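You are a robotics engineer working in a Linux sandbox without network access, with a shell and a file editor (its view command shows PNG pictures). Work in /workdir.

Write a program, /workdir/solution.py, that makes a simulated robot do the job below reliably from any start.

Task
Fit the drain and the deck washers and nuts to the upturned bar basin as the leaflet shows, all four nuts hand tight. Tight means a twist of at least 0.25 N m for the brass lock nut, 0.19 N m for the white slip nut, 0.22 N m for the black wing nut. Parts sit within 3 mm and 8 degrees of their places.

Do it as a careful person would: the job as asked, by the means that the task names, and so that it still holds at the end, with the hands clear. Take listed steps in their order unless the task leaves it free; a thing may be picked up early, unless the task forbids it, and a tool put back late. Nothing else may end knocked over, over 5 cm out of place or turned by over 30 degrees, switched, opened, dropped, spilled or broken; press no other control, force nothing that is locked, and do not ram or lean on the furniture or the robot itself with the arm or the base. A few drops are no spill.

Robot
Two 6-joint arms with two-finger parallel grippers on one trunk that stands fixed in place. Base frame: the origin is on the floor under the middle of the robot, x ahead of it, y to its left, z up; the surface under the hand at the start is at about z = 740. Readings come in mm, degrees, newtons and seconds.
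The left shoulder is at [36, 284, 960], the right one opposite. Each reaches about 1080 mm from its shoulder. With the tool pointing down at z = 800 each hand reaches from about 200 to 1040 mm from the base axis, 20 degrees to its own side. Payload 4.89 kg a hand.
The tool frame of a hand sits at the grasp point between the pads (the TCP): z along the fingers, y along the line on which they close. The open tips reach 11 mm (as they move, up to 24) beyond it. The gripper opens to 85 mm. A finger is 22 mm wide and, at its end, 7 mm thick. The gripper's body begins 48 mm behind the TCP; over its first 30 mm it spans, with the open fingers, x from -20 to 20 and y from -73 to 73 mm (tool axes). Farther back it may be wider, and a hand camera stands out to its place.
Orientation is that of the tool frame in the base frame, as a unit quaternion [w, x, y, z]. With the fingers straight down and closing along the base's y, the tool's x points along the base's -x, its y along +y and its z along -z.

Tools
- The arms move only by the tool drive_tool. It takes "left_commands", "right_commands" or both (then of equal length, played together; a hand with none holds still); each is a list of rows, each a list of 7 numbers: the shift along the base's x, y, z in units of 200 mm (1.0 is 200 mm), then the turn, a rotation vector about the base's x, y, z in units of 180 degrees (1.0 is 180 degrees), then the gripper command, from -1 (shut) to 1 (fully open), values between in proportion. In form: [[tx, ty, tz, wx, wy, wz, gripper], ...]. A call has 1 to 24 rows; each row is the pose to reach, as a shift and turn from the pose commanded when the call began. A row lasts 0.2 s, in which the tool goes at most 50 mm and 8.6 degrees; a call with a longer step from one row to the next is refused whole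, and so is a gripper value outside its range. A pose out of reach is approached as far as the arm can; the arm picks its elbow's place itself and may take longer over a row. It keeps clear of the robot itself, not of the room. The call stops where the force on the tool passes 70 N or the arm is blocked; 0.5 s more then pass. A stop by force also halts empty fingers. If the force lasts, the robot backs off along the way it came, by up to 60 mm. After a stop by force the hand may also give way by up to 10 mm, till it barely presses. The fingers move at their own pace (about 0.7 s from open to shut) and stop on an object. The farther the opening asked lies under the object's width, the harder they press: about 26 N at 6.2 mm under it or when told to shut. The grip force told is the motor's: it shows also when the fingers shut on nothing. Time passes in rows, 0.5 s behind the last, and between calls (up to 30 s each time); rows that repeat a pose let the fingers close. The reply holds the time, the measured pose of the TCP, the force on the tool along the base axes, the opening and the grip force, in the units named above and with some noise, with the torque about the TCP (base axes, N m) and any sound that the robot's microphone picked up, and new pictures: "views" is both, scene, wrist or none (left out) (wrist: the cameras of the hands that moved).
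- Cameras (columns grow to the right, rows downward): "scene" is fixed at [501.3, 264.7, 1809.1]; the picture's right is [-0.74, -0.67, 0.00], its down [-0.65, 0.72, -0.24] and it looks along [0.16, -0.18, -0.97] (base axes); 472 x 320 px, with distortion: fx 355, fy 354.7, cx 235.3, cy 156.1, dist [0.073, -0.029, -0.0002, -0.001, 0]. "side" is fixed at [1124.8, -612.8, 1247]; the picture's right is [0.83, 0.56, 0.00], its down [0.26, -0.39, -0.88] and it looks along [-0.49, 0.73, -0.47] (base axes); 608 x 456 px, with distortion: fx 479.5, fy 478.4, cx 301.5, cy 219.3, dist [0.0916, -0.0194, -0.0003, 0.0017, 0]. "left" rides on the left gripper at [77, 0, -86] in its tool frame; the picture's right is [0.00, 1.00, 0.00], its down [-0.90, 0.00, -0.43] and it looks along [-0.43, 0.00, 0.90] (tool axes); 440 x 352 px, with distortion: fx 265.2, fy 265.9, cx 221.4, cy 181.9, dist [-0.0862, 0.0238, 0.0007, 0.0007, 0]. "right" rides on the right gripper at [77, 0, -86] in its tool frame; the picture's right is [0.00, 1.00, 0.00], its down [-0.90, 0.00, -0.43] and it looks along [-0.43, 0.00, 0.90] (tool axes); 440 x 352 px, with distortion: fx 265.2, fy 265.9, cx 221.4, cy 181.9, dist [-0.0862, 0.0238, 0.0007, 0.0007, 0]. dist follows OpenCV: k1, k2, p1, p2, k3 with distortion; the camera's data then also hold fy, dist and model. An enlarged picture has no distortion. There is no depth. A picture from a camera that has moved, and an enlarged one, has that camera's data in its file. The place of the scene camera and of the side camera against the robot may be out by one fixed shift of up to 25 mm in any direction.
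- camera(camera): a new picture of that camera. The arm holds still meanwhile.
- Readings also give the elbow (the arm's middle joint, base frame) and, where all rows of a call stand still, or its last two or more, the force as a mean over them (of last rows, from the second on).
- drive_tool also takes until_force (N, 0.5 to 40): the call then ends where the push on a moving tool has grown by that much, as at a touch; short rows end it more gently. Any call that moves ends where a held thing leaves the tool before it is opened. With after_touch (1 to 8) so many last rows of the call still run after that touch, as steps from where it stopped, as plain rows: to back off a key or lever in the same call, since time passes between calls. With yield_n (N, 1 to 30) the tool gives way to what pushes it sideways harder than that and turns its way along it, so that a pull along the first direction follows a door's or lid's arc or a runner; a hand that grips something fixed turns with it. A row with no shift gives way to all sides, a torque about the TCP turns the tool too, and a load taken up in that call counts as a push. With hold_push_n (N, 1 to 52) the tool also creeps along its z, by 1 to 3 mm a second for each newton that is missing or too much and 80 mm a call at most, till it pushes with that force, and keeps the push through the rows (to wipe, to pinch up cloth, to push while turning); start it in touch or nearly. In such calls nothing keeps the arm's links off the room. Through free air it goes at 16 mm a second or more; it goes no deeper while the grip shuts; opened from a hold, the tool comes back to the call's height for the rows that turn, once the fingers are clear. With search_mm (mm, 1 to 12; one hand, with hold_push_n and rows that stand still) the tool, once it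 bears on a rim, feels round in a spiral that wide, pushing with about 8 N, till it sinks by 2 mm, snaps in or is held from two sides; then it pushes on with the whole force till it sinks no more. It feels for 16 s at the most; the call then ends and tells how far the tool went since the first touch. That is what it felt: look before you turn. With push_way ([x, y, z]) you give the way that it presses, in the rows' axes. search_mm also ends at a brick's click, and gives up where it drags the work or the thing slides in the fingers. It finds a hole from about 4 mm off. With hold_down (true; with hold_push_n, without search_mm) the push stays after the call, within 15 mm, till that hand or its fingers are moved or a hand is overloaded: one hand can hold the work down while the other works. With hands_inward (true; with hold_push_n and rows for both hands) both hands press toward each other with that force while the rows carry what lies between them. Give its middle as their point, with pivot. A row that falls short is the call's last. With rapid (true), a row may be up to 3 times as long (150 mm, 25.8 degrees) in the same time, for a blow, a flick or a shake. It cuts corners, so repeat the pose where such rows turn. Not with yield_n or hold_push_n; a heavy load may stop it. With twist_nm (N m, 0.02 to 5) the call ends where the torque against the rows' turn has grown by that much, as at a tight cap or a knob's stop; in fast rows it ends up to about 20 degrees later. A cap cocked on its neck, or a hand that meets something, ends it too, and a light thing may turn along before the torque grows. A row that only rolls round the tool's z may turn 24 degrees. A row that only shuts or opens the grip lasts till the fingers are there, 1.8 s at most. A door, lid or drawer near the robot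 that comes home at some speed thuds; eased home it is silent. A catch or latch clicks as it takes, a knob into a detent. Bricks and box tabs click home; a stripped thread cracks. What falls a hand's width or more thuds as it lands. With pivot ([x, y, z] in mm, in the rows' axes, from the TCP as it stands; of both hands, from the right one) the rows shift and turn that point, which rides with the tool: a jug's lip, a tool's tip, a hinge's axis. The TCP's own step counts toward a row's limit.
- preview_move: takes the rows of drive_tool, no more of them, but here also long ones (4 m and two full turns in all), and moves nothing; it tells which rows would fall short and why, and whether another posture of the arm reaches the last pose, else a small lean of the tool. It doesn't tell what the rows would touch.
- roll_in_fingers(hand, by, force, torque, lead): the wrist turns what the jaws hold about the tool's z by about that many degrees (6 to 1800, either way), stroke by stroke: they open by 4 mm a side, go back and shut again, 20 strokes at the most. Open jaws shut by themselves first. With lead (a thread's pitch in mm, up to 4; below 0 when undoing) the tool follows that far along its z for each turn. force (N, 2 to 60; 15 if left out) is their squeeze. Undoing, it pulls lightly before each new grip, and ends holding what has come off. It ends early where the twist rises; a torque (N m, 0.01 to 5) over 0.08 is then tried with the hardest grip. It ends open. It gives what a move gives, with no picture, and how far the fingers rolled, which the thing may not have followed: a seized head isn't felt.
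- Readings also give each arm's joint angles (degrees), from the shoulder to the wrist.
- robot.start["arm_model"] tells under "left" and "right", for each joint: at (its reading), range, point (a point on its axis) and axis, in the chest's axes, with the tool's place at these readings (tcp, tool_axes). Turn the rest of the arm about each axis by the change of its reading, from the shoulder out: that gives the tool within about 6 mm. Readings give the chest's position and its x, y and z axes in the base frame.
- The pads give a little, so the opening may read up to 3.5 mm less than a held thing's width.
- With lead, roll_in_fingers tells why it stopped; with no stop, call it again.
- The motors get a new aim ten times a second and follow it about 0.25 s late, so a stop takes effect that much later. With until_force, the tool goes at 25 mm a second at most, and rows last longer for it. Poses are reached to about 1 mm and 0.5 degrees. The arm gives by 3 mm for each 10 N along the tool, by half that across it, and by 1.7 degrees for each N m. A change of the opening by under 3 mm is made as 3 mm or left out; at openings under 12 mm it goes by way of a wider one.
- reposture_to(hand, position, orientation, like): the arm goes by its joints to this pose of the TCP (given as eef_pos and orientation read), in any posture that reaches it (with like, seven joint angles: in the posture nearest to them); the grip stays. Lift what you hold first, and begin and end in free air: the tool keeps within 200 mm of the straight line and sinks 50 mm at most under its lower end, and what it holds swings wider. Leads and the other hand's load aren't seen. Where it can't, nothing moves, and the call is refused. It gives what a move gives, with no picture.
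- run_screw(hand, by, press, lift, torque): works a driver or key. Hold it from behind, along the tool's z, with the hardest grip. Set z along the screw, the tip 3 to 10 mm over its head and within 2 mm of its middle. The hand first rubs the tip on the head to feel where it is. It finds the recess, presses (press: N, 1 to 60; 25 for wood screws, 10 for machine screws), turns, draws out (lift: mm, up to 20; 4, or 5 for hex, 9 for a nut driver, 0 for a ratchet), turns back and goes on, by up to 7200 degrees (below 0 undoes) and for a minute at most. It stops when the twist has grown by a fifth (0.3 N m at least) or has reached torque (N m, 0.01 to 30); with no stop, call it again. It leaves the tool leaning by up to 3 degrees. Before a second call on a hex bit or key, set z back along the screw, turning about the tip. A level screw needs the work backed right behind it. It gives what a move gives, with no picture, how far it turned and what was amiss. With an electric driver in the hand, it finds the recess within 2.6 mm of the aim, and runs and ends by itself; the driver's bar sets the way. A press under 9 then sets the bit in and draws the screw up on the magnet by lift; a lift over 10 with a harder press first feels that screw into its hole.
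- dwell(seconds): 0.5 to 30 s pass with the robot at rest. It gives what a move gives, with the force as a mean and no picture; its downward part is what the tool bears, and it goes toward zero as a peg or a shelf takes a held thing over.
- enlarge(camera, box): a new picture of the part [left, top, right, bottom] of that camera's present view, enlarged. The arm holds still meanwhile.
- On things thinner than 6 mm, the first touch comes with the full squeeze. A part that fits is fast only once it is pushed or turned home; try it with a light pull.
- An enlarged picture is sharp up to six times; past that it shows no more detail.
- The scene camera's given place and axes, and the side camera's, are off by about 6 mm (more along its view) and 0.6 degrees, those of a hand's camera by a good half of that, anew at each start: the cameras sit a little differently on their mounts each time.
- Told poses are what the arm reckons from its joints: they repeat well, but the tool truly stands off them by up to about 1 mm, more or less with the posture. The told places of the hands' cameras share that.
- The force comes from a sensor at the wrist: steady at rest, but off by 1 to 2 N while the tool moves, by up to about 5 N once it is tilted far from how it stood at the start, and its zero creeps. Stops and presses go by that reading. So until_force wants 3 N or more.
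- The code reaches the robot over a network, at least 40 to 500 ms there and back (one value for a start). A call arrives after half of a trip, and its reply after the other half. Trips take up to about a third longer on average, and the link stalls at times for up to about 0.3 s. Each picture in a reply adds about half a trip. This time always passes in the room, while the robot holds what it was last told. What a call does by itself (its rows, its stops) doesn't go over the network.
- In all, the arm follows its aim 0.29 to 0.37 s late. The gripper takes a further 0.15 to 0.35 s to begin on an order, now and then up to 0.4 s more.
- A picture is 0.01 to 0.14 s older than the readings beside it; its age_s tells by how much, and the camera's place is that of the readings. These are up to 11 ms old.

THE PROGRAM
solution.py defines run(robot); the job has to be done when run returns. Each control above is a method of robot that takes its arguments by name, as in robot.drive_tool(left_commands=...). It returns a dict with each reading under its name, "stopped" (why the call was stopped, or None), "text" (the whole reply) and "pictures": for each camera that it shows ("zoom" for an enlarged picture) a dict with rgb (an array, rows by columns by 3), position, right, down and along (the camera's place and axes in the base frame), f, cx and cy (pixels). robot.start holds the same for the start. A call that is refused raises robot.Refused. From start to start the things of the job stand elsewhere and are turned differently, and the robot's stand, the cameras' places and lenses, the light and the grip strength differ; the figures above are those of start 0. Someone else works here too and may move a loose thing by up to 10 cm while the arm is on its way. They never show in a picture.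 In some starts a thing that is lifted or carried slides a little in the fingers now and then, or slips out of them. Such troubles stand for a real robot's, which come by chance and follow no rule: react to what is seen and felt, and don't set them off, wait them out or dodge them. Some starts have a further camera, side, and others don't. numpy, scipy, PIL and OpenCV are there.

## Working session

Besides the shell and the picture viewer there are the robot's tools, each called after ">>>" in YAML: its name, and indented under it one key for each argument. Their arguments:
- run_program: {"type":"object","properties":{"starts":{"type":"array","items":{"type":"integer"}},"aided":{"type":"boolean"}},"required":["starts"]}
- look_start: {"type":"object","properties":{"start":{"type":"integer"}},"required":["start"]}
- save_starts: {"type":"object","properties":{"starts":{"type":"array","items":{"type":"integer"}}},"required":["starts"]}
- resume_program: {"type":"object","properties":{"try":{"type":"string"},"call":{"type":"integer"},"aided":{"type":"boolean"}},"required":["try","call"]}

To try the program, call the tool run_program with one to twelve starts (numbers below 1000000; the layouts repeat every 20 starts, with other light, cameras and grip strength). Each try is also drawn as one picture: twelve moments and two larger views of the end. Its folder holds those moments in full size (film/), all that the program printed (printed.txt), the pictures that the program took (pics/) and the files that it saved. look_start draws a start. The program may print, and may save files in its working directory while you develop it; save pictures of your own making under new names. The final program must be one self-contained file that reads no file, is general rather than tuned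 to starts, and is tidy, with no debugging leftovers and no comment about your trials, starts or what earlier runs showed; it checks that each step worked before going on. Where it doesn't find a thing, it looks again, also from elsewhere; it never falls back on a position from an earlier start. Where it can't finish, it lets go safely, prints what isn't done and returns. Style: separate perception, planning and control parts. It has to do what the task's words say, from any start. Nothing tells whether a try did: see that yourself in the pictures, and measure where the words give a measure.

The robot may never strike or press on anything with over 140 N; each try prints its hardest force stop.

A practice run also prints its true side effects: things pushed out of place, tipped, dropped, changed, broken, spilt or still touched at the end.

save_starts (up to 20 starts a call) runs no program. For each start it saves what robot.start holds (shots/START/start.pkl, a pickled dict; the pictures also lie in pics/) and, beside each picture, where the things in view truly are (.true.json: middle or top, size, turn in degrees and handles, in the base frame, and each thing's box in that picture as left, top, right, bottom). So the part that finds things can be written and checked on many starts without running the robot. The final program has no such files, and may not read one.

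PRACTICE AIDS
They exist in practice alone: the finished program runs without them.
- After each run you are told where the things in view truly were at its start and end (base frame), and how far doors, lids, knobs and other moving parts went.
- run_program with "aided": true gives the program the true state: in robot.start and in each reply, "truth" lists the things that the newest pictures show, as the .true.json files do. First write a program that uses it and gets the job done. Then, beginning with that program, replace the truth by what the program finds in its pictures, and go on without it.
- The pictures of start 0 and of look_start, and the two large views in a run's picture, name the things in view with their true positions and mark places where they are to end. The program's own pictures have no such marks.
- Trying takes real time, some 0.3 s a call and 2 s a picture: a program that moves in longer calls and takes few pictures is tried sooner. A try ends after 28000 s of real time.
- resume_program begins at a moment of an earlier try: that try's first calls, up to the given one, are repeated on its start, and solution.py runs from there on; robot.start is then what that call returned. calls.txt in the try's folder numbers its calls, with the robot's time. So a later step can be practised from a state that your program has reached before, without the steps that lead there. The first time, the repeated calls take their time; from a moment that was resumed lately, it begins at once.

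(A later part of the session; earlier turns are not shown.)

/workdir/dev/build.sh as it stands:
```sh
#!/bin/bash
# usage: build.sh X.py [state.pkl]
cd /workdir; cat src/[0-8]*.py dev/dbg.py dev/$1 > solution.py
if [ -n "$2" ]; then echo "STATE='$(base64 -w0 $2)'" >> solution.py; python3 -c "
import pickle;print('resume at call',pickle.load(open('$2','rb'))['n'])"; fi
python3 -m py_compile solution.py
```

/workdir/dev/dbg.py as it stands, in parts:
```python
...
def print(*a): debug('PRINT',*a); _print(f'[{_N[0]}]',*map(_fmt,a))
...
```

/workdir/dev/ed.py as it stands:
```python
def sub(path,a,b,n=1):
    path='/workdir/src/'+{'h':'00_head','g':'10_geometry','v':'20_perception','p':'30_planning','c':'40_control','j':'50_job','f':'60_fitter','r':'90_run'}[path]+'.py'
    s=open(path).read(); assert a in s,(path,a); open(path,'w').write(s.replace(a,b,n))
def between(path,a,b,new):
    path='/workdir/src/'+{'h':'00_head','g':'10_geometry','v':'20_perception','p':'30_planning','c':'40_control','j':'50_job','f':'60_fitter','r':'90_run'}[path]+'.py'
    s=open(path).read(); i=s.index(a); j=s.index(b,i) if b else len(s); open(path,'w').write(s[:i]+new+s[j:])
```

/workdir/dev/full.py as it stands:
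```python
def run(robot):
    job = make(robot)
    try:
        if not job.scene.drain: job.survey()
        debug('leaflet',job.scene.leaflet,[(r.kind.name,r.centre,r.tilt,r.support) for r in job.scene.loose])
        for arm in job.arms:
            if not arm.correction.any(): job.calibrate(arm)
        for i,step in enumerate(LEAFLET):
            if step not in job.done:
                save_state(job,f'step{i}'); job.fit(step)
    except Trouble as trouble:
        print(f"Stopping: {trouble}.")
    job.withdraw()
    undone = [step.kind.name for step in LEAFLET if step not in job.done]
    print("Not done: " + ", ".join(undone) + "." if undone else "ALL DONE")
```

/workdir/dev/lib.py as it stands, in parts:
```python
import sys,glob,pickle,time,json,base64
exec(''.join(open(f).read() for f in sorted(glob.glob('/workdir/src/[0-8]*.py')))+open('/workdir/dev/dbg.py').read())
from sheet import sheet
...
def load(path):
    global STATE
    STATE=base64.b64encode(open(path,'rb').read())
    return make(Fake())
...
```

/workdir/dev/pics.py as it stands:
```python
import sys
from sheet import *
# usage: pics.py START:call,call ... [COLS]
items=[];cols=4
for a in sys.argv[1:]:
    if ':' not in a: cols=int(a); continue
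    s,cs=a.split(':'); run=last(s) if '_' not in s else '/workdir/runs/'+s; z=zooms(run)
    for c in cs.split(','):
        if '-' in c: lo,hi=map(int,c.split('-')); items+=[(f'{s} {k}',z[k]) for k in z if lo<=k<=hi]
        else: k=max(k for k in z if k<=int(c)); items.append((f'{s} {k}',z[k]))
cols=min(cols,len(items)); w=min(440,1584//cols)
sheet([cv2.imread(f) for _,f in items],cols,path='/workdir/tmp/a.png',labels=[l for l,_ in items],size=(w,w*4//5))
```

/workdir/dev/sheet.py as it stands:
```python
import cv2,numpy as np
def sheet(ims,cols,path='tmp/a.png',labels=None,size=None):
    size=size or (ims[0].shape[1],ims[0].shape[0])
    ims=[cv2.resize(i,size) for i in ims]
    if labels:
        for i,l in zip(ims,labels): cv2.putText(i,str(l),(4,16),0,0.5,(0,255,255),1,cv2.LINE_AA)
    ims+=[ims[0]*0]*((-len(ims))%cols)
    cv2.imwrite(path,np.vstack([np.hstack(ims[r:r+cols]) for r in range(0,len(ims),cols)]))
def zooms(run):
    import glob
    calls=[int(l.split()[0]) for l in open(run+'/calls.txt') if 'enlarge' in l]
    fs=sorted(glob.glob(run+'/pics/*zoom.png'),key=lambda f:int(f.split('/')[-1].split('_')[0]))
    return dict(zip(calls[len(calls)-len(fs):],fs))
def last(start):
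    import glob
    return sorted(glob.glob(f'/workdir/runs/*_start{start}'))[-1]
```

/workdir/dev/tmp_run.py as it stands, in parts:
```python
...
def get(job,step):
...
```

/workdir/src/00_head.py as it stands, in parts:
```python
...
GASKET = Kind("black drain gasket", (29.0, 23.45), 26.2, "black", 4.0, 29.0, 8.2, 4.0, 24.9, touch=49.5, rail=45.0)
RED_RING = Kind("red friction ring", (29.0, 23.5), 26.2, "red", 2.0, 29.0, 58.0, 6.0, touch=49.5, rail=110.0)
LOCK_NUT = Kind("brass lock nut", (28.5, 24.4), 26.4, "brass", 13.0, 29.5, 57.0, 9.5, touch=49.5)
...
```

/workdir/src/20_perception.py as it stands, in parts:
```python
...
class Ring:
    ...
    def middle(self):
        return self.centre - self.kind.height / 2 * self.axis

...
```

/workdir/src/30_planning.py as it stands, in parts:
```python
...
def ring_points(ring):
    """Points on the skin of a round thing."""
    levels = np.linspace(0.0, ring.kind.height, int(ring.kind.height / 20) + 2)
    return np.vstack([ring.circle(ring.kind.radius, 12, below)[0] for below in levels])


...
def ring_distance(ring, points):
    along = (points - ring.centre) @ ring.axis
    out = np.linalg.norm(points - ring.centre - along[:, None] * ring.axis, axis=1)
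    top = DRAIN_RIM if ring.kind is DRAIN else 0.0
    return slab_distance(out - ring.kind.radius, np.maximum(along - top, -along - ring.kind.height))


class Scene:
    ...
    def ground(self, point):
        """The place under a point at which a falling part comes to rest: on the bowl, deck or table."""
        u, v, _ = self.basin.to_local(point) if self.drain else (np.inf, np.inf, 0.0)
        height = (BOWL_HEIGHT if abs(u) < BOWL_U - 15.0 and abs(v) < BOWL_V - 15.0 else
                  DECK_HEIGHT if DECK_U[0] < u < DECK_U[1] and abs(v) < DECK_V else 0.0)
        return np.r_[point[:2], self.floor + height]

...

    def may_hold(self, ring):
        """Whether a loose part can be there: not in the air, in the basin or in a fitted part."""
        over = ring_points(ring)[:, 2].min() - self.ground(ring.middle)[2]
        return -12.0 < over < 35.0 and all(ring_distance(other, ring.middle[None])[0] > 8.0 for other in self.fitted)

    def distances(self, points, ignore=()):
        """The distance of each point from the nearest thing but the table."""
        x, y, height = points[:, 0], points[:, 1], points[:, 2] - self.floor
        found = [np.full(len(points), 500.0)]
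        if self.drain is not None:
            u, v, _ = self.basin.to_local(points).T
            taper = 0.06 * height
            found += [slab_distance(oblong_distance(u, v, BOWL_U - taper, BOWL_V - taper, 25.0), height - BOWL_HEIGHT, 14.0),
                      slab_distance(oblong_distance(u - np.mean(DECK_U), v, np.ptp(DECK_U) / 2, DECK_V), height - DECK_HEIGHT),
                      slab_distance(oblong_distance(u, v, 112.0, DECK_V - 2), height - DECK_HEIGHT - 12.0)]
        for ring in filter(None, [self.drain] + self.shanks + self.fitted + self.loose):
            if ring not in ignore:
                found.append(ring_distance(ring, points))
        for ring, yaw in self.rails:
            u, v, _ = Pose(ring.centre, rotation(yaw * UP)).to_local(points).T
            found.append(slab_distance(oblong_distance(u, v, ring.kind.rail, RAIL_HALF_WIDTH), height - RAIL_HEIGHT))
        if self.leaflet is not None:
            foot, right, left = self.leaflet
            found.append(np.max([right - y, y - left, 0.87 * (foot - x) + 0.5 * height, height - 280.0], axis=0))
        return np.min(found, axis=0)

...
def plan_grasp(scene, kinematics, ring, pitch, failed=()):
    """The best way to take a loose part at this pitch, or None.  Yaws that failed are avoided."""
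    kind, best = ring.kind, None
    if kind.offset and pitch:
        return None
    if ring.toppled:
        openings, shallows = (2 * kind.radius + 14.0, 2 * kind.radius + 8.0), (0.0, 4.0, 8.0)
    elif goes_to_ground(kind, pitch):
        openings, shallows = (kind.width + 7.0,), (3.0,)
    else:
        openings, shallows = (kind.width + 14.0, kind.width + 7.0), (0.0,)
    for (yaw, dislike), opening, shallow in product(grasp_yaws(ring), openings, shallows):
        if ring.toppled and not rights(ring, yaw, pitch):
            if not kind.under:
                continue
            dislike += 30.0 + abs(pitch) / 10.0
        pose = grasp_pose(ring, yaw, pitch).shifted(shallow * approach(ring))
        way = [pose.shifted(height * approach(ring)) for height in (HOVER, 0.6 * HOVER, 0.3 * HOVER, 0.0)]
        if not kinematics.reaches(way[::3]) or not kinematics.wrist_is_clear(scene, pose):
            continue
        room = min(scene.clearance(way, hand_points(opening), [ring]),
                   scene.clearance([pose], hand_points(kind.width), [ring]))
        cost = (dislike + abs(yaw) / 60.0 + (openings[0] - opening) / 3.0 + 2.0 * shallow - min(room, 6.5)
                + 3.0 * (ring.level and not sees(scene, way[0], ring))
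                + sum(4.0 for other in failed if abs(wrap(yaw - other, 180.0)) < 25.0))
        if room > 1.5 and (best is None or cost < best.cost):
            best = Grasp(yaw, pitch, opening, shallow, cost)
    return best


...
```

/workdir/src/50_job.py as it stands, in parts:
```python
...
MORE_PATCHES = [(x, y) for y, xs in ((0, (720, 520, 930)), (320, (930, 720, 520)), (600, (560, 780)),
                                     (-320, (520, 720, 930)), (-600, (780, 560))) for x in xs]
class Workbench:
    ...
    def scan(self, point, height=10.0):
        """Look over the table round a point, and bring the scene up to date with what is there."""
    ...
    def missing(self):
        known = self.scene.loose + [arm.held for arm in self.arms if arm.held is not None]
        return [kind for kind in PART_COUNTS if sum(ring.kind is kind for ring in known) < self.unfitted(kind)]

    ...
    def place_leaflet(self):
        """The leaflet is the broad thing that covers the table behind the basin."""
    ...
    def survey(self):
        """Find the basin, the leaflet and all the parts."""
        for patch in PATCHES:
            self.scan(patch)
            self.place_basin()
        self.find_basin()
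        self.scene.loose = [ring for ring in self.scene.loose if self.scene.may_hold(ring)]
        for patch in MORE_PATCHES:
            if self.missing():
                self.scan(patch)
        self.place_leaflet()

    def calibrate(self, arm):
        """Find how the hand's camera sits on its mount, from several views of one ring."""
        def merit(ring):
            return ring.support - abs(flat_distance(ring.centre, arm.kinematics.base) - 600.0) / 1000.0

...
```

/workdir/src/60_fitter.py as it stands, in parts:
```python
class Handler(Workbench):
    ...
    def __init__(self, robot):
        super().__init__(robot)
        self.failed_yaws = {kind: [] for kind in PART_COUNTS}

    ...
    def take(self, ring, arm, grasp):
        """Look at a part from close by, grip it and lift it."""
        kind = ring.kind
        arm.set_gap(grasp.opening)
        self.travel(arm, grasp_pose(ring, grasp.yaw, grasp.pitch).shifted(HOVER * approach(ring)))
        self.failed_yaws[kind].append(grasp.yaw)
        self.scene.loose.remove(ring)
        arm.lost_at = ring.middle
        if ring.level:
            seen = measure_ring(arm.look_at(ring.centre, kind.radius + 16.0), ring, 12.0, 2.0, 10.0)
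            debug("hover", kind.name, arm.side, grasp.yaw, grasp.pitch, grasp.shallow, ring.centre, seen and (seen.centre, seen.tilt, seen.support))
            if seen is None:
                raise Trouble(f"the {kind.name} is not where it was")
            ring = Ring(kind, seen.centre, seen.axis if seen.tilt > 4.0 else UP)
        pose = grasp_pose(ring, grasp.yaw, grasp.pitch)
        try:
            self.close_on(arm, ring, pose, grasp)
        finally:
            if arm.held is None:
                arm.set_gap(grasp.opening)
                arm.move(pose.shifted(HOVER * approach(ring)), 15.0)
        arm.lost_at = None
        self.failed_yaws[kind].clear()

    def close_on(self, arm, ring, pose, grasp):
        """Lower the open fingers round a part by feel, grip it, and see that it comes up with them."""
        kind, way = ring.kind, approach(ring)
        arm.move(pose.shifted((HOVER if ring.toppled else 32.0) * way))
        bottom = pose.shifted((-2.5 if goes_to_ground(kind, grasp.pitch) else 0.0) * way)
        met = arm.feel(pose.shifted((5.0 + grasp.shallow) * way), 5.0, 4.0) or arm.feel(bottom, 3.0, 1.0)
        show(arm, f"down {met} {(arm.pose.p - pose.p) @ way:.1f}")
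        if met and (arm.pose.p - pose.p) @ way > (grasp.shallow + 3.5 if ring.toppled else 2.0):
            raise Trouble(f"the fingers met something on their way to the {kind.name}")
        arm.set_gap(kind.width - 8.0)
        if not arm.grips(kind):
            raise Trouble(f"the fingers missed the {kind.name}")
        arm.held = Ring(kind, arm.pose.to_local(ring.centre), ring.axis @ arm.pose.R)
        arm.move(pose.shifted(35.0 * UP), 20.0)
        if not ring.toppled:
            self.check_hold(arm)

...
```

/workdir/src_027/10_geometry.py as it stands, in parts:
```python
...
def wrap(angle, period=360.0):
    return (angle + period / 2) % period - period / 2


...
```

```bash
cd /workdir/runs; grep -v "confirm\|hover\| down \|held " 032_start315/log.txt | cut -c1-230 | awk 'NR>2' | head -90
```

```text
[89 164s] TEXT heard: thud
[92 169s] TRUTH dropped black wing nut row 5 (([889. 221. 757.], 95), ([ 632. -268.  758.], 0))
[97 178s] inspect [889.2 217.8 740. ] left
[97 178s] resting black wing nut ([888.8 220.8 756.2], 94.58, -81.36, 0.68)
[101 189s] inspect [888.8 220.8 740. ] left
[101 189s] resting black wing nut ([888.7 221.9 757.7], 96.31, -81.01, 0.78)
[101 189s] aside black wing nut [888.7 221.9 757.7] 96.31 -81.01 left Grasp(yaw=-81.0092279348835, pitch=-12.0, opening=58.0, shallow=0.0, cost=26.05015379891472)
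[114 224s] put [845. 340. 758.] 90 1.4 p [843.9 343.6 775.3] yaw -259.84 F [-0.8 -0.7  1. ] T (0.07, -0.15, 0.02) gap 43.20 stopped in row 12 (left hand): the force on the tool changed by as much as was asked; the commanded pose n
[121 237s] inspect [845. 340. 740.] left
[121 237s] resting black wing nut ([844.4 343.  754.7], 93.70, 100.09, 0.71)
[121 237s] aside black wing nut [844.4 343.  754.7] 93.70 100.09 left Grasp(yaw=-79.9139560268419, pitch=45.0, opening=58.0, shallow=0.0, cost=-3.8335982408140485)
[129 256s] TROUBLE the fingers met something on their way to the black wing nut
[129 256s] STATE trouble129
[136 274s] inspect [845.3 341.9 740. ] left
[136 274s] resting black wing nut ([843.9 342.6 756.8], 95.16, 99.96, 0.67)
[140 281s] inspect [843.9 342.6 740. ] left
[140 281s] resting black wing nut ([843.7 342.6 756. ], 94.48, 99.96, 0.64)
[140 281s] aside black wing nut [843.7 342.6 756. ] 94.48 99.96 left Grasp(yaw=-80.04069777972052, pitch=45.0, opening=58.0, shallow=0.0, cost=-1.1208472086062429)
[148 300s] TROUBLE the fingers met something on their way to the black wing nut
[148 300s] STATE trouble148
[155 317s] inspect [729.9 362.5 740. ] left
[155 317s] resting black wing nut None
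[157 320s] inspect [729.9 362.5 740. ] left
[157 320s] resting black wing nut None
[161 326s] inspect [844.9 340.9 740. ] left
[161 326s] resting black wing nut ([843.8 342.9 755.9], 94.76, 99.98, 0.64)
[165 334s] inspect [843.8 342.9 740. ] left
[165 334s] resting black wing nut ([843.7 342.7 756.2], 94.61, 100.13, 0.72)
[165 334s] aside black wing nut [843.7 342.7 756.2] 94.61 100.13 left Grasp(yaw=-79.87361072832857, pitch=45.0, opening=58.0, shallow=0.0, cost=2.831226845472143)
[173 352s] TROUBLE the fingers met something on their way to the black wing nut
[173 352s] STATE trouble173
[181 372s] inspect [729.3 362.7 740. ] left
[181 372s] resting black wing nut None
[183 375s] inspect [729.3 362.7 740. ] left
[183 375s] resting black wing nut None
[187 382s] inspect [842.7 338.6 740. ] left
[187 382s] resting black wing nut ([843.7 342.9 755.9], 94.48, 100.08, 0.61)
[191 389s] inspect [843.7 342.9 740. ] left
[191 389s] resting black wing nut ([843.9 342.8 756.1], 94.72, 100.28, 0.70)
[191 389s] aside black wing nut [843.9 342.8 756.1] 94.72 100.28 left Grasp(yaw=-79.71853639373711, pitch=45.0, opening=58.0, shallow=0.0, cost=6.828642273228952)
[199 408s] TROUBLE the fingers met something on their way to the black wing nut
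[199 408s] STATE trouble199
[199 408s] RESULT black wing nut False
[200 408s] TRUTH failed (([844. 343. 757.], 95), ([ 632. -268.  758.], 0))
[204 425s] resting chrome tailpiece ([ 767.7 -227.7  793.5], 179.29, 79.14, 0.40)
[215 446s] TROUBLE the chrome tailpiece slipped out of the right hand
[215 446s] STATE trouble215
[231 478s] TEXT heard: thud
[234 484s] TRUTH dropped chrome tailpiece row 2 (([ 945. -107.  760.], 91))
[239 495s] inspect [ 948.1 -106.4  740. ] right
[239 495s] resting chrome tailpiece ([ 942.6 -105.5  763.2], 93.24, -0.43, 0.44)
[239 495s] ends 1.12
[245 514s] inspect [ 942.6 -105.5  740. ] right
[245 514s] resting chrome tailpiece ([ 943.9 -105.7  760.7], 91.97, 0.11, 0.43)
[245 514s] ends 1.21
[245 514s] aside chrome tailpiece [ 943.9 -105.7  760.7] 91.97 0.11 right Grasp(yaw=0.11043777630746376, pitch=12.0, opening=52.0, shallow=0.0, cost=24.701840629605123)
[258 554s] put [ 845. -155.  761.] 90 1.1 p [ 845.4 -156.7  777.4] yaw -100.00 F [ 0.4 -0.2 -0.1] T (0.06, 0.03, -0.01) gap 38.00 stopped in row 11 (right hand): the force on the tool changed by as much as was asked; the commanded
[265 568s] inspect [ 845. -155.  740.] right
[265 568s] resting chrome tailpiece ([ 842.5 -153.4  759.7], 90.92, -101.21, 0.45)
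[265 568s] ends 1.12
[265 568s] aside chrome tailpiece [ 842.5 -153.4  759.7] 90.92 -101.21 right Grasp(yaw=78.79482604434315, pitch=45.0, opening=52.0, shallow=0.0, cost=-5.186752899260948)
[278 608s] put [ 845. -155.  790.] 0 -0.4 p [ 843.4 -165.8  805.4] yaw -100.07 F [0.6 1.7 0.7] T (-0.17, 0.15, -0.01) gap 37.30 stopped in row 13 (right hand): the force on the tool changed by as much as was asked; the commanded p
[294 634s] RESULT chrome tailpiece True
[295 637s] TEXT heard: thud
[298 643s] TRUTH dropped chrome tailpiece row 2 (([ 918. -147.  760.], 91))
[303 653s] inspect [ 922.6 -151.8  740. ] right
[303 653s] resting chrome tailpiece ([ 915.2 -144.9  762.3], 89.70, 5.79, 0.38)
[303 653s] ends 1.29
[307 664s] inspect [ 915.2 -144.9  740. ] right
[307 664s] resting chrome tailpiece ([ 916.4 -140.9  760. ], 87.44, -174.20, 0.48)
[307 664s] ends 0.72
[307 664s] aside chrome tailpiece [ 916.4 -140.9  760. ] 92.56 5.80 right Grasp(yaw=5.800628214852907, pitch=0.0, opening=52.0, shallow=0.0, cost=23.596677136914217)
[319 699s] put [ 860. -155.  761.] 90 0.5 p [ 859.1 -159.   776.9] yaw -99.91 F [0.8 0.6 0. ] T (-0.03, 0.08, 0.00) gap 37.30 stopped in row 12 (right hand): the force on the tool changed by as much as was asked; the commanded pos
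[326 712s] inspect [ 860. -155.  740.] right
[326 712s] resting chrome tailpiece ([ 858.7 -153.8  759.6], 90.97, -101.18, 0.43)
[326 712s] ends 1.25
[326 712s] aside chrome tailpiece [ 858.7 -153.8  759.6] 90.97 -101.18 right Grasp(yaw=78.81873004534032, pitch=45.0, opening=52.0, shallow=0.0, cost=-5.186354499244328)
[339 752s] put [ 845. -155.  790.] 0 0.3 p [ 844.  -165.3  805.2] yaw -99.82 F [0.8 1.7 1. ] T (-0.18, 0.20, 0.01) gap 37.30 stopped in row 13 (right hand): the force on the tool changed by as much as was asked; the commanded pose
[355 778s] RESULT chrome tailpiece True
[359 790s] put [ 845. -155.  790.] 0 0.3 p [ 845.2 -155.8  835. ] yaw -0.00 F [1.  0.3 0.2] T (-0.02, 0.09, 0.00) gap 38.00 stopped in row 12 (right hand): the force on the tool changed by as much as was asked; the commanded pose 
[376 831s] TEXT heard: thud
[379 836s] TRUTH dropped red friction ring row 5 (([694. 275. 751.], 19))
[383 842s] resting red friction ring ([692.9 275.2 751.7], 16.75, 92.14, 0.66)
[384 842s] resting steel deck washer ([554.9 176.7 754. ], 21.92, -130.87, 0.39)
[387 848s] resting red friction ring ([693.4 274.8 750.4], 19.44, 90.73, 0.89)
[387 848s] resting chrome tailpiece ([704.4 257.1 790.9], 51.86, 150.66, 0.22)
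[389 855s] inspect [693.4 274.8 740. ] left
[389 855s] resting red friction ring ([693.4 274.8 750.5], 19.24, 91.39, 0.89)
[389 855s] aside red friction ring [693.4 274.8 750.5] 19.24 91.39 left Grasp(yaw=np.float64(-90.0), pitch=0.0, opening=72.0, shallow=0.0, cost=np.float64(-0.20968413753067994))
[402 888s] put [667.9 360.9 753. ] 0 0.3 p [667.9 360.  768.2] yaw -0.23 F [0.  0.3 0.5] T (-0.07, -0.02, 0.03) gap 58.10 stopped in row 13 (left hand): the force on the tool changed by as much as was asked; the commanded pose now
```

```bash
cd /workdir/runs; grep " down " 032_start315/log.txt | cut -c1-150 | head -8; grep -n "TRUTH\|TROUBLE\|RESULT\|aside\| put " 032_start305/log.txt | cut -c1-200 | sed -n 18,60p;  grep -v "confirm\|hover\| down \|held \|resting\|inspect" 032_start315/log.txt | cut -c1-200 | tail -12; cd ../dev; python3 pics.py 032_start315:121,140,165 032_start305:478,489,531 3
```

```text
[85 157s] down False 0.1 p [867.2 371.2 783.6] yaw -64.11 F [-0.8  0.3  0.6] T (-0.06, -0.11, 0.01) gap 44.90 
[107 205s] down False 0.1 p [889.6 216.8 773. ] yaw -81.04 F [ 0.6  0.  -0.2] T (-0.02, 0.09, 0.05) gap 58.40 
[127 254s] down True 6.7 p [842.7 355.6 772.4] yaw -79.98 F [-5.3 -2.   2.4] T (0.30, -0.48, 0.47) gap 58.40 stopped in row 4 (left hand): the force o
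[146 297s] down True 4.7 p [841.3 355.  771.7] yaw -80.04 F [-3.8 -2.1  3.4] T (0.39, -0.36, 0.37) gap 58.40 stopped in row 4 (left hand): the force o
[171 350s] down True 5.4 p [841.6 355.4 772.6] yaw -79.94 F [-3.8 -2.2  3.2] T (0.43, -0.36, 0.37) gap 58.40 stopped in row 3 (left hand): the force o
[197 406s] down True 5.2 p [841.8 355.7 772.3] yaw -79.56 F [-4.  -2.1  3.2] T (0.30, -0.37, 0.39) gap 58.40 stopped in row 4 (left hand): the force o
[210 438s] down False -0.1 p [ 872.3 -106.9  834.8] yaw -0.11 F [0.2 1.  0.5] T (-0.13, 0.03, 0.01) gap 51.20 
[227 472s] down False 0.1 p [ 874.9 -103.8  834.9] yaw -29.91 F [-0.3  0.7  0.5] T (-0.08, -0.05, 0.00) gap 51.20 
484:[949 2418s] TRUTH failed (([ 601. -337.   20.], 91))
489:[965 2492s] TRUTH dropped steel deck washer row 5 (([ 664. -172.  749.], 0), ([ 729. -276.  753.], 0))
519:[985 2526s] TROUBLE the steel deck washer could not be taken
542:[1009 2628s] TROUBLE the steel deck washer could not be taken
591:[1044 2727s] TROUBLE the steel deck washer could not be taken
632:[1089 2883s] aside steel deck washer [ 661.3 -172.5  753. ] 2.51 -47.26 right Grasp(yaw=np.float64(70.0), pitch=35.0, opening=49.0, shallow=3.0, cost=np.float64(2.1650877302910585))
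635:[1099 2929s] TROUBLE the fingers missed the steel deck washer
637:[1099 2929s] RESULT steel deck washer False
638:[1100 2929s] TRUTH failed (([ 664. -172.  749.], 0), ([ 729. -276.  753.], 0))
643:[1117 3006s] TRUTH dropped brass lock nut row 4 (([708. 306. 746.], 0))
648:[1133 3044s] RESULT brass lock nut True
649:[1137 3056s] put [695.  310.  746.5] 0 0.3 p [692.8 310.2 765. ] yaw 0.14 F [ 0.8  1.  -1. ] T (-0.13, 0.04, -0.02) gap 56.40 stopped in row 13 (left hand): the force on the tool changed by as muc
[379 836s] TRUTH dropped red friction ring row 5 (([694. 275. 751.], 19))
[389 855s] aside red friction ring [693.4 274.8 750.5] 19.24 91.39 left Grasp(yaw=np.float64(-90.0), pitch=0.0, opening=72.0, shallow=0.0, cost=np.float64(-0.20968413753067994))
[402 888s] put [667.9 360.9 753. ] 0 0.3 p [667.9 360.  768.2] yaw -0.23 F [0.  0.3 0.5] T (-0.07, -0.02, 0.03) gap 58.10 stopped in row 13 (left hand): the force on the tool changed by as much as was
[418 922s] RESULT red friction ring True
[422 933s] put [667.9 360.9 753. ] 0 0.3 p [668.4 360.8 767.7] yaw 0.23 F [-0.2  0.   0.8] T (-0.03, -0.07, 0.03) gap 58.10 stopped in row 13 (left hand): the force on the tool changed by as much as w
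[438 968s] TEXT heard: thud, thud
[441 972s] TRUTH dropped white tailpiece washer row 4 ()
[707 1565s] TROUBLE the white tailpiece washer was not found
[707 1565s] STATE trouble707
[707 1565s] RESULT white tailpiece washer False
[708 1565s] TRUTH failed ()
[708 1565s] PRINT 2:- 8:++ 5:+ 7:-
```

View /workdir/tmp/a.png

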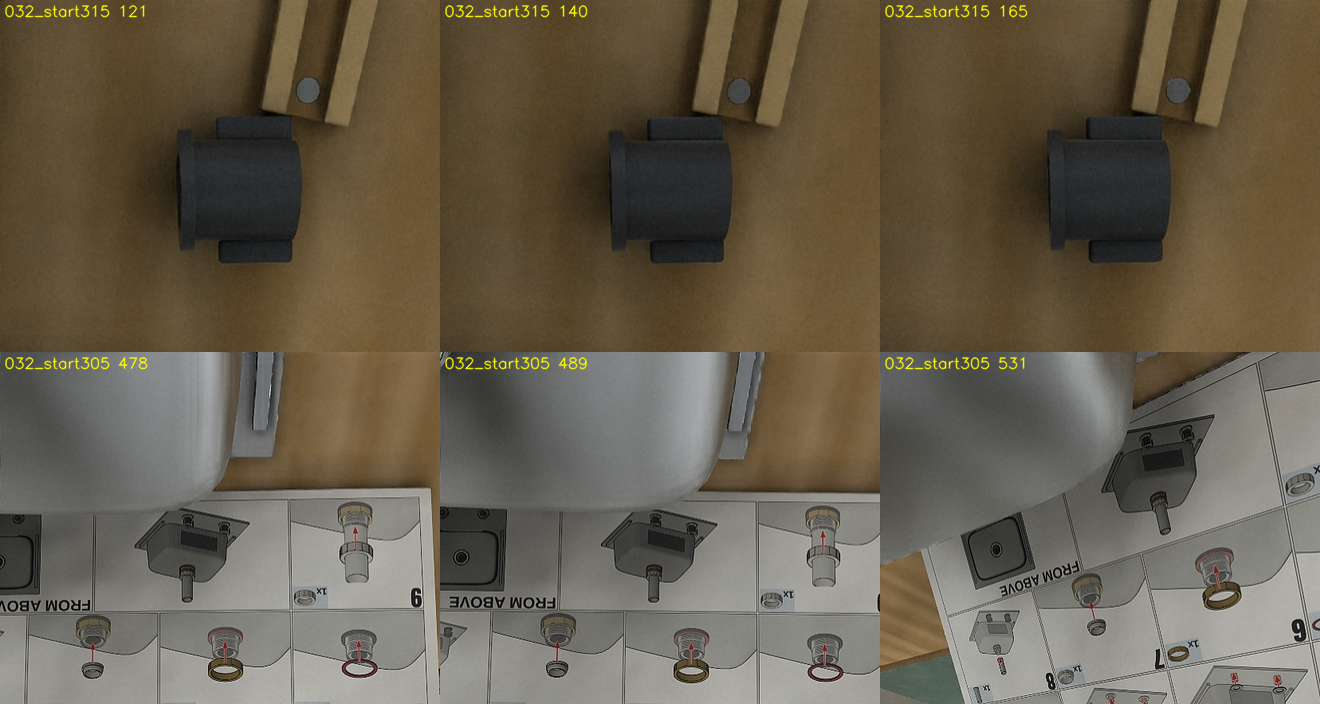

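```bash
cd /workdir/runs; sed -n 489,520p 032_start305/log.txt | cut -c1-220; sed -n 622,637p 032_start305/log.txt | cut -c1-220; cd ../dev; python3 pics.py 032_start305:967-976,1092 4
```

```text
[965 2492s] TRUTH dropped steel deck washer row 5 (([ 664. -172.  749.], 0), ([ 729. -276.  753.], 0))
[969 2502s] resting white tailpiece washer ([1304.7  -96.5  757.4], 30.95, 0.87, 0.67)
[969 2502s] confirm ((white tailpiece washer, 0.56)) ((white tailpiece washer, [1307.8  -96.4  762.5], 30.95, 0.67))
[970 2502s] resting black wing nut ([1153.7  -13.2  769.5], 42.99, -20.13, 0.28)
[970 2502s] resting steel deck washer ([1131.1  -40.1  760.6], 47.18, -16.47, 0.92)
[970 2502s] confirm ((black wing nut, 0.56), (steel deck washer, 0.44)) ((steel deck washer, [1131.8  -40.3  761.3], 47.18, 0.92))
[972 2502s] resting white tailpiece washer ([1267.8  -94.4  779.8], 36.09, -4.84, 0.47)
[972 2502s] resting steel deck washer ([1295.7  -86.3  769.5], 36.57, 0.05, 0.63)
[972 2502s] confirm ((white tailpiece washer, 0.58), (steel deck washer, 0.44)) ((steel deck washer, [1296.3  -86.3  770.3], 36.57, 0.63), (white tailpiece washer, [1270.2  -90.6  769.5], 1.22, 0.60))
[973 2502s] resting black wing nut ([1139.8  -24.9  770.7], 8.31, -45.48, 0.32)
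[973 2502s] resting steel deck washer ([1131.1  -40.   760.7], 47.16, -16.44, 0.91)
[973 2502s] confirm ((black wing nut, 0.58), (steel deck washer, 0.43)) ((steel deck washer, [1131.8  -40.2  761.3], 47.16, 0.91))
[974 2502s] resting white slip nut ([1111.3  -41.2  769.8], 47.15, -16.47, 0.92)
[974 2502s] confirm ((white slip nut, 0.42)) ((white slip nut, [1117.2  -43.   775.6], 47.15, 0.92))
[976 2502s] resting black wing nut ([1138.1  -26.   771.8], 4.08, -39.82, 0.29)
[976 2502s] resting steel deck washer ([1130.3  -41.7  760.9], 47.14, -16.47, 0.96)
[976 2502s] confirm ((black wing nut, 0.59), (steel deck washer, 0.42)) ((steel deck washer, [1131.   -41.9  761.6], 47.14, 0.96))
[977 2502s] resting steel deck washer ([1292.9  -88.2  771.1], 36.60, -0.01, 0.62)
[977 2502s] confirm ((steel deck washer, 0.45)) ()
[980 2526s] resting white tailpiece washer ([1337.6 -127.2  755.8], 27.86, 0.05, 0.70)
[980 2526s] confirm ((white tailpiece washer, 0.60)) ((white tailpiece washer, [1340.4 -127.2  761.1], 27.86, 0.70))
[981 2526s] resting black wing nut ([1155.6  -40.7  771.2], 176.51, -94.99, 0.32)
[981 2526s] confirm ((black wing nut, 0.58)) ()
[982 2526s] resting white slip nut ([1123.4  -57.6  768.1], 41.85, -18.75, 0.94)
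[982 2526s] confirm ((white slip nut, 0.44)) ((white slip nut, [1128.7  -59.4  774.4], 41.85, 0.94))
[984 2526s] resting black wing nut ([1156.4  -38.6  769.4], 3.10, -77.43, 0.35)
[984 2526s] resting steel deck washer ([1147.7  -54.5  758.3], 41.87, -18.70, 0.96)
[984 2526s] confirm ((black wing nut, 0.59), (steel deck washer, 0.46)) ((steel deck washer, [1148.3  -54.7  759. ], 41.87, 0.96))
[985 2526s] resting white slip nut ([1127.5  -46.3  767.8], 41.83, -18.56, 0.96)
[985 2526s] confirm ((white slip nut, 0.44)) ((white slip nut, [1132.9  -48.1  774.1], 41.83, 0.96))
[985 2526s] TROUBLE the steel deck washer could not be taken
[985 2526s] STATE trouble985
[1076 2845s] confirm ((white slip nut, 0.44)) ()
[1082 2864s] resting black wing nut ([1259.4   67.6  777.3], 29.65, -0.06, 0.73)
[1082 2864s] resting steel deck washer ([1308.8   78.8  750.5], 11.78, -141.33, 0.39)
[1082 2864s] confirm ((black wing nut, 0.58), (steel deck washer, 0.51)) ((black wing nut, [1268.3   67.6  792.9], 29.65, 0.73))
[1083 2864s] resting steel deck washer ([1202.5  -36.2  755.2], 6.93, -4.35, 0.49)
[1083 2864s] confirm ((steel deck washer, 0.48)) ()
[1086 2873s] resting steel deck washer ([ 660.6 -172.5  754.5], 2.51, -47.26, 0.67)
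[1086 2873s] confirm ((steel deck washer, 0.81)) ((steel deck washer, [ 660.7 -172.5  755.5], 2.51, 0.67), (steel deck washer, [ 661.4 -172.5  753.9], 2.55, 0.66))
[1089 2883s] resting black wing nut ([ 651.7 -145.5  776.6], 33.94, 40.42, 0.30)
[1089 2883s] confirm ((black wing nut, 0.54)) ()
[1089 2883s] aside steel deck washer [ 661.3 -172.5  753. ] 2.51 -47.26 right Grasp(yaw=np.float64(70.0), pitch=35.0, opening=49.0, shallow=3.0, cost=np.float64(2.1650877302910585))
[1093 2917s] hover steel deck washer right 70.00 35.00 3.00 [ 661.3 -172.5  754. ] ([ 663.1 -172.   749.6], 0.18, 0.78)
[1096 2924s] down True 0.1 p [ 662.5 -175.1  771.5] yaw 70.01 F [ 1.2 -3.1 -1. ] T (0.49, 0.03, 0.10) gap 49.20 stopped in row 11 (right hand): the force on the tool changed by as much as was asked; the commanded pose no
[1099 2929s] TROUBLE the fingers missed the steel deck washer
[1099 2929s] STATE trouble1099
[1099 2929s] RESULT steel deck washer False
```

View /workdir/tmp/a.png

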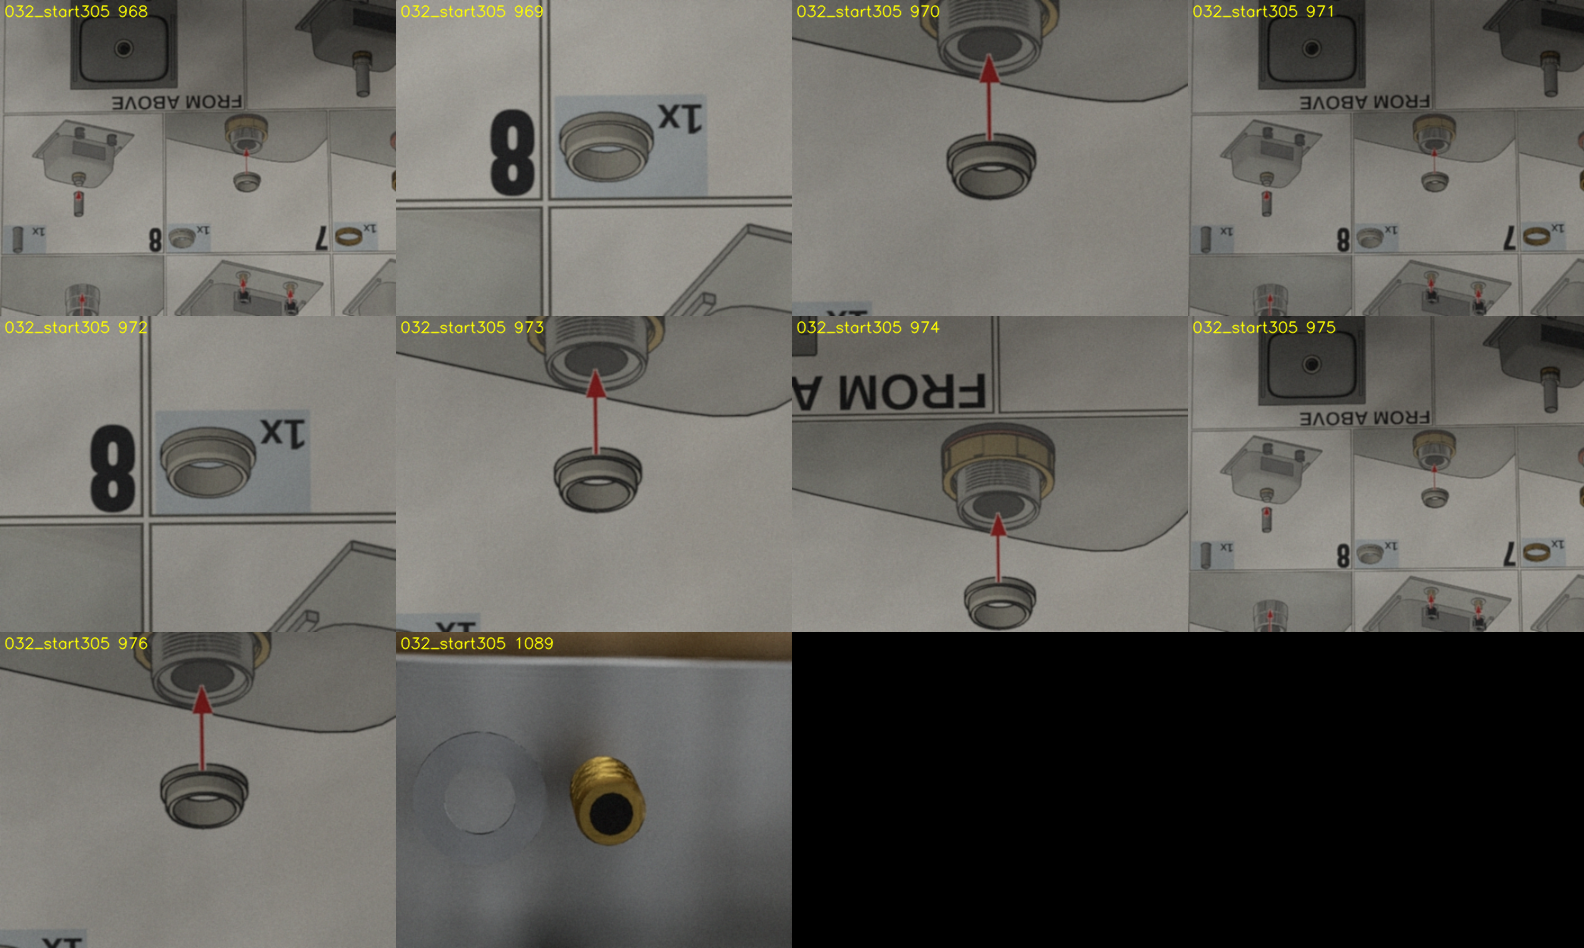

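```bash
cd /workdir/dev; cat > /tmp/e3.py <<'EOF'
import sys; sys.path.insert(0,'/workdir/dev')
from ed import *
sub('h','touch=49.5, rail=110.0)','touch=49.5, rail=160.0)')
between('p','    def may_hold(','    def distances','''    def may_hold(self, ring):
        """Whether a loose part can be there: not in the air, in the basin or in a fitted part, and
        not behind the leaflet, where its drawings seem to lie."""
        x, y, _ = ring.middle
        foot, right, left = self.leaflet or (np.inf, 0.0, 0.0)
        if np.hypot(x, y) > 1080.0 or x > foot + 10.0 and right - 30.0 < y < left + 30.0:
            return False
        over = ring_points(ring)[:, 2].min() - self.ground(ring.middle)[2]
        return -12.0 < over < 35.0 and all(ring_distance(other, ring.middle[None])[0] > 8.0 for other in self.fitted)

''')
sub('j','''        self.scene.loose = [ring for ring in self.scene.loose if self.scene.may_hold(ring)]
        for patch in MORE_PATCHES:
            if self.missing():
                self.scan(patch)
        self.place_leaflet()
''','''        self.place_leaflet()
        self.scene.loose = [ring for ring in self.scene.loose if self.scene.may_hold(ring)]
        for patch in MORE_PATCHES:
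            if self.missing():
                self.scan(patch)
''')
sub('p','''    """The best way to take a loose part at this pitch, or None.  Yaws that failed are avoided."""''','''    """The best way to take a loose part at this pitch, or None.  Grasps like those that failed are avoided."""''')
sub('p','''                + sum(4.0 for other in failed if abs(wrap(yaw - other, 180.0)) < 25.0))''','''                + sum((20.0 if ring.toppled and pitch == other.pitch else 4.0)
                      for other in failed if abs(wrap(yaw - other.yaw, 180.0)) < 25.0))''')
s=open('/workdir/src/60_fitter.py').read().replace('self.failed_yaws[kind].append(grasp.yaw)','self.failed_grasps[kind].append(grasp)').replace('failed_yaws','failed_grasps'); open('/workdir/src/60_fitter.py','w').write(s)
sub('f','(grasp.shallow + 3.5 if ring.toppled else 2.0)','(11.5 if ring.toppled else 2.0)')
EOF
python3 /tmp/e3.py; grep -h "leaflet" ../runs/024*/log.txt | cut -c1-70; ./build.sh full.py; cp -r ../src ../src_033
```

```text
[69 106s] leaflet (955.00, -135.00, 275.00) ((white tailpiece washer, 
[58 95s] leaflet (935.00, -55.00, 355.00) ((red friction ring, [689.9 
[38 57s] leaflet (915.00, 40.00, 460.00) ((black drain gasket, [603.3 
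[36 57s] leaflet (980.00, -90.00, 340.00) ((brass lock nut, [877.5 486
[44 69s] leaflet (910.00, -170.00, 260.00) ((red friction ring, [687.6
[32 46s] leaflet (985.00, -160.00, 255.00) ((black drain gasket, [645.
[36 50s] leaflet (935.00, -80.00, 340.00) ((red friction ring, [750.8 
[43 56s] leaflet (920.00, -235.00, 200.00) ((red friction ring, [712.7
[66 118s] leaflet (1015.00, -265.00, 145.00) ((black drain gasket, [64
[37 52s] leaflet (995.00, -185.00, 235.00) ((black drain gasket, [646.
[67 141s] leaflet (995.00, -235.00, 220.00) ((red friction ring, [754.
[32 42s] leaflet (975.00, -5.00, 410.00) ((red friction ring, [741.6 3
```

```bash
cd /workdir; ls shots | wc -l; python3 - <<'EOF'
import json,glob,numpy as np
for d in sorted(glob.glob('shots/*'),key=lambda d:int(d.split('/')[1])):
    T={}
    for f in glob.glob(d+'/pics/*.true.json'):
        j=json.load(open(f)); j=j if isinstance(j,list) else j.get('things',j)
        for t in j: T[(t['name'],tuple(np.round(t['centre'])))]=t
    L=[t for t in T.values() if 'leaflet' in t['name']]
    if not L: print(d,'-'); continue
    L=L[0]; c=np.array(L['centre'])
    near=[(t['name'][:12],[int(t['centre'][0]-c[0]),int(t['centre'][1]-c[1])]) for t in T.values() if t is not L and t['centre'][0]>c[0]-170 and abs(t['centre'][1]-c[1])<280]
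    print(d,c,L.get('yaw'),near)
EOF
```

```text
20
shots/0 -
shots/1 -
shots/2 -
shots/3 -
shots/4 -
shots/5 -
shots/6 -
shots/7 -
shots/8 -
shots/9 -
shots/10 -
shots/11 -
shots/12 -
shots/13 -
shots/14 -
shots/15 -
shots/16 -
shots/17 -
shots/18 -
shots/19 -
```

```bash
cd /workdir/dev; sed -i 's/x > foot + 10.0 and/x > foot + 35.0 and/' ../src/30_planning.py; ./build.sh full.py
```

```text
(no output)
```

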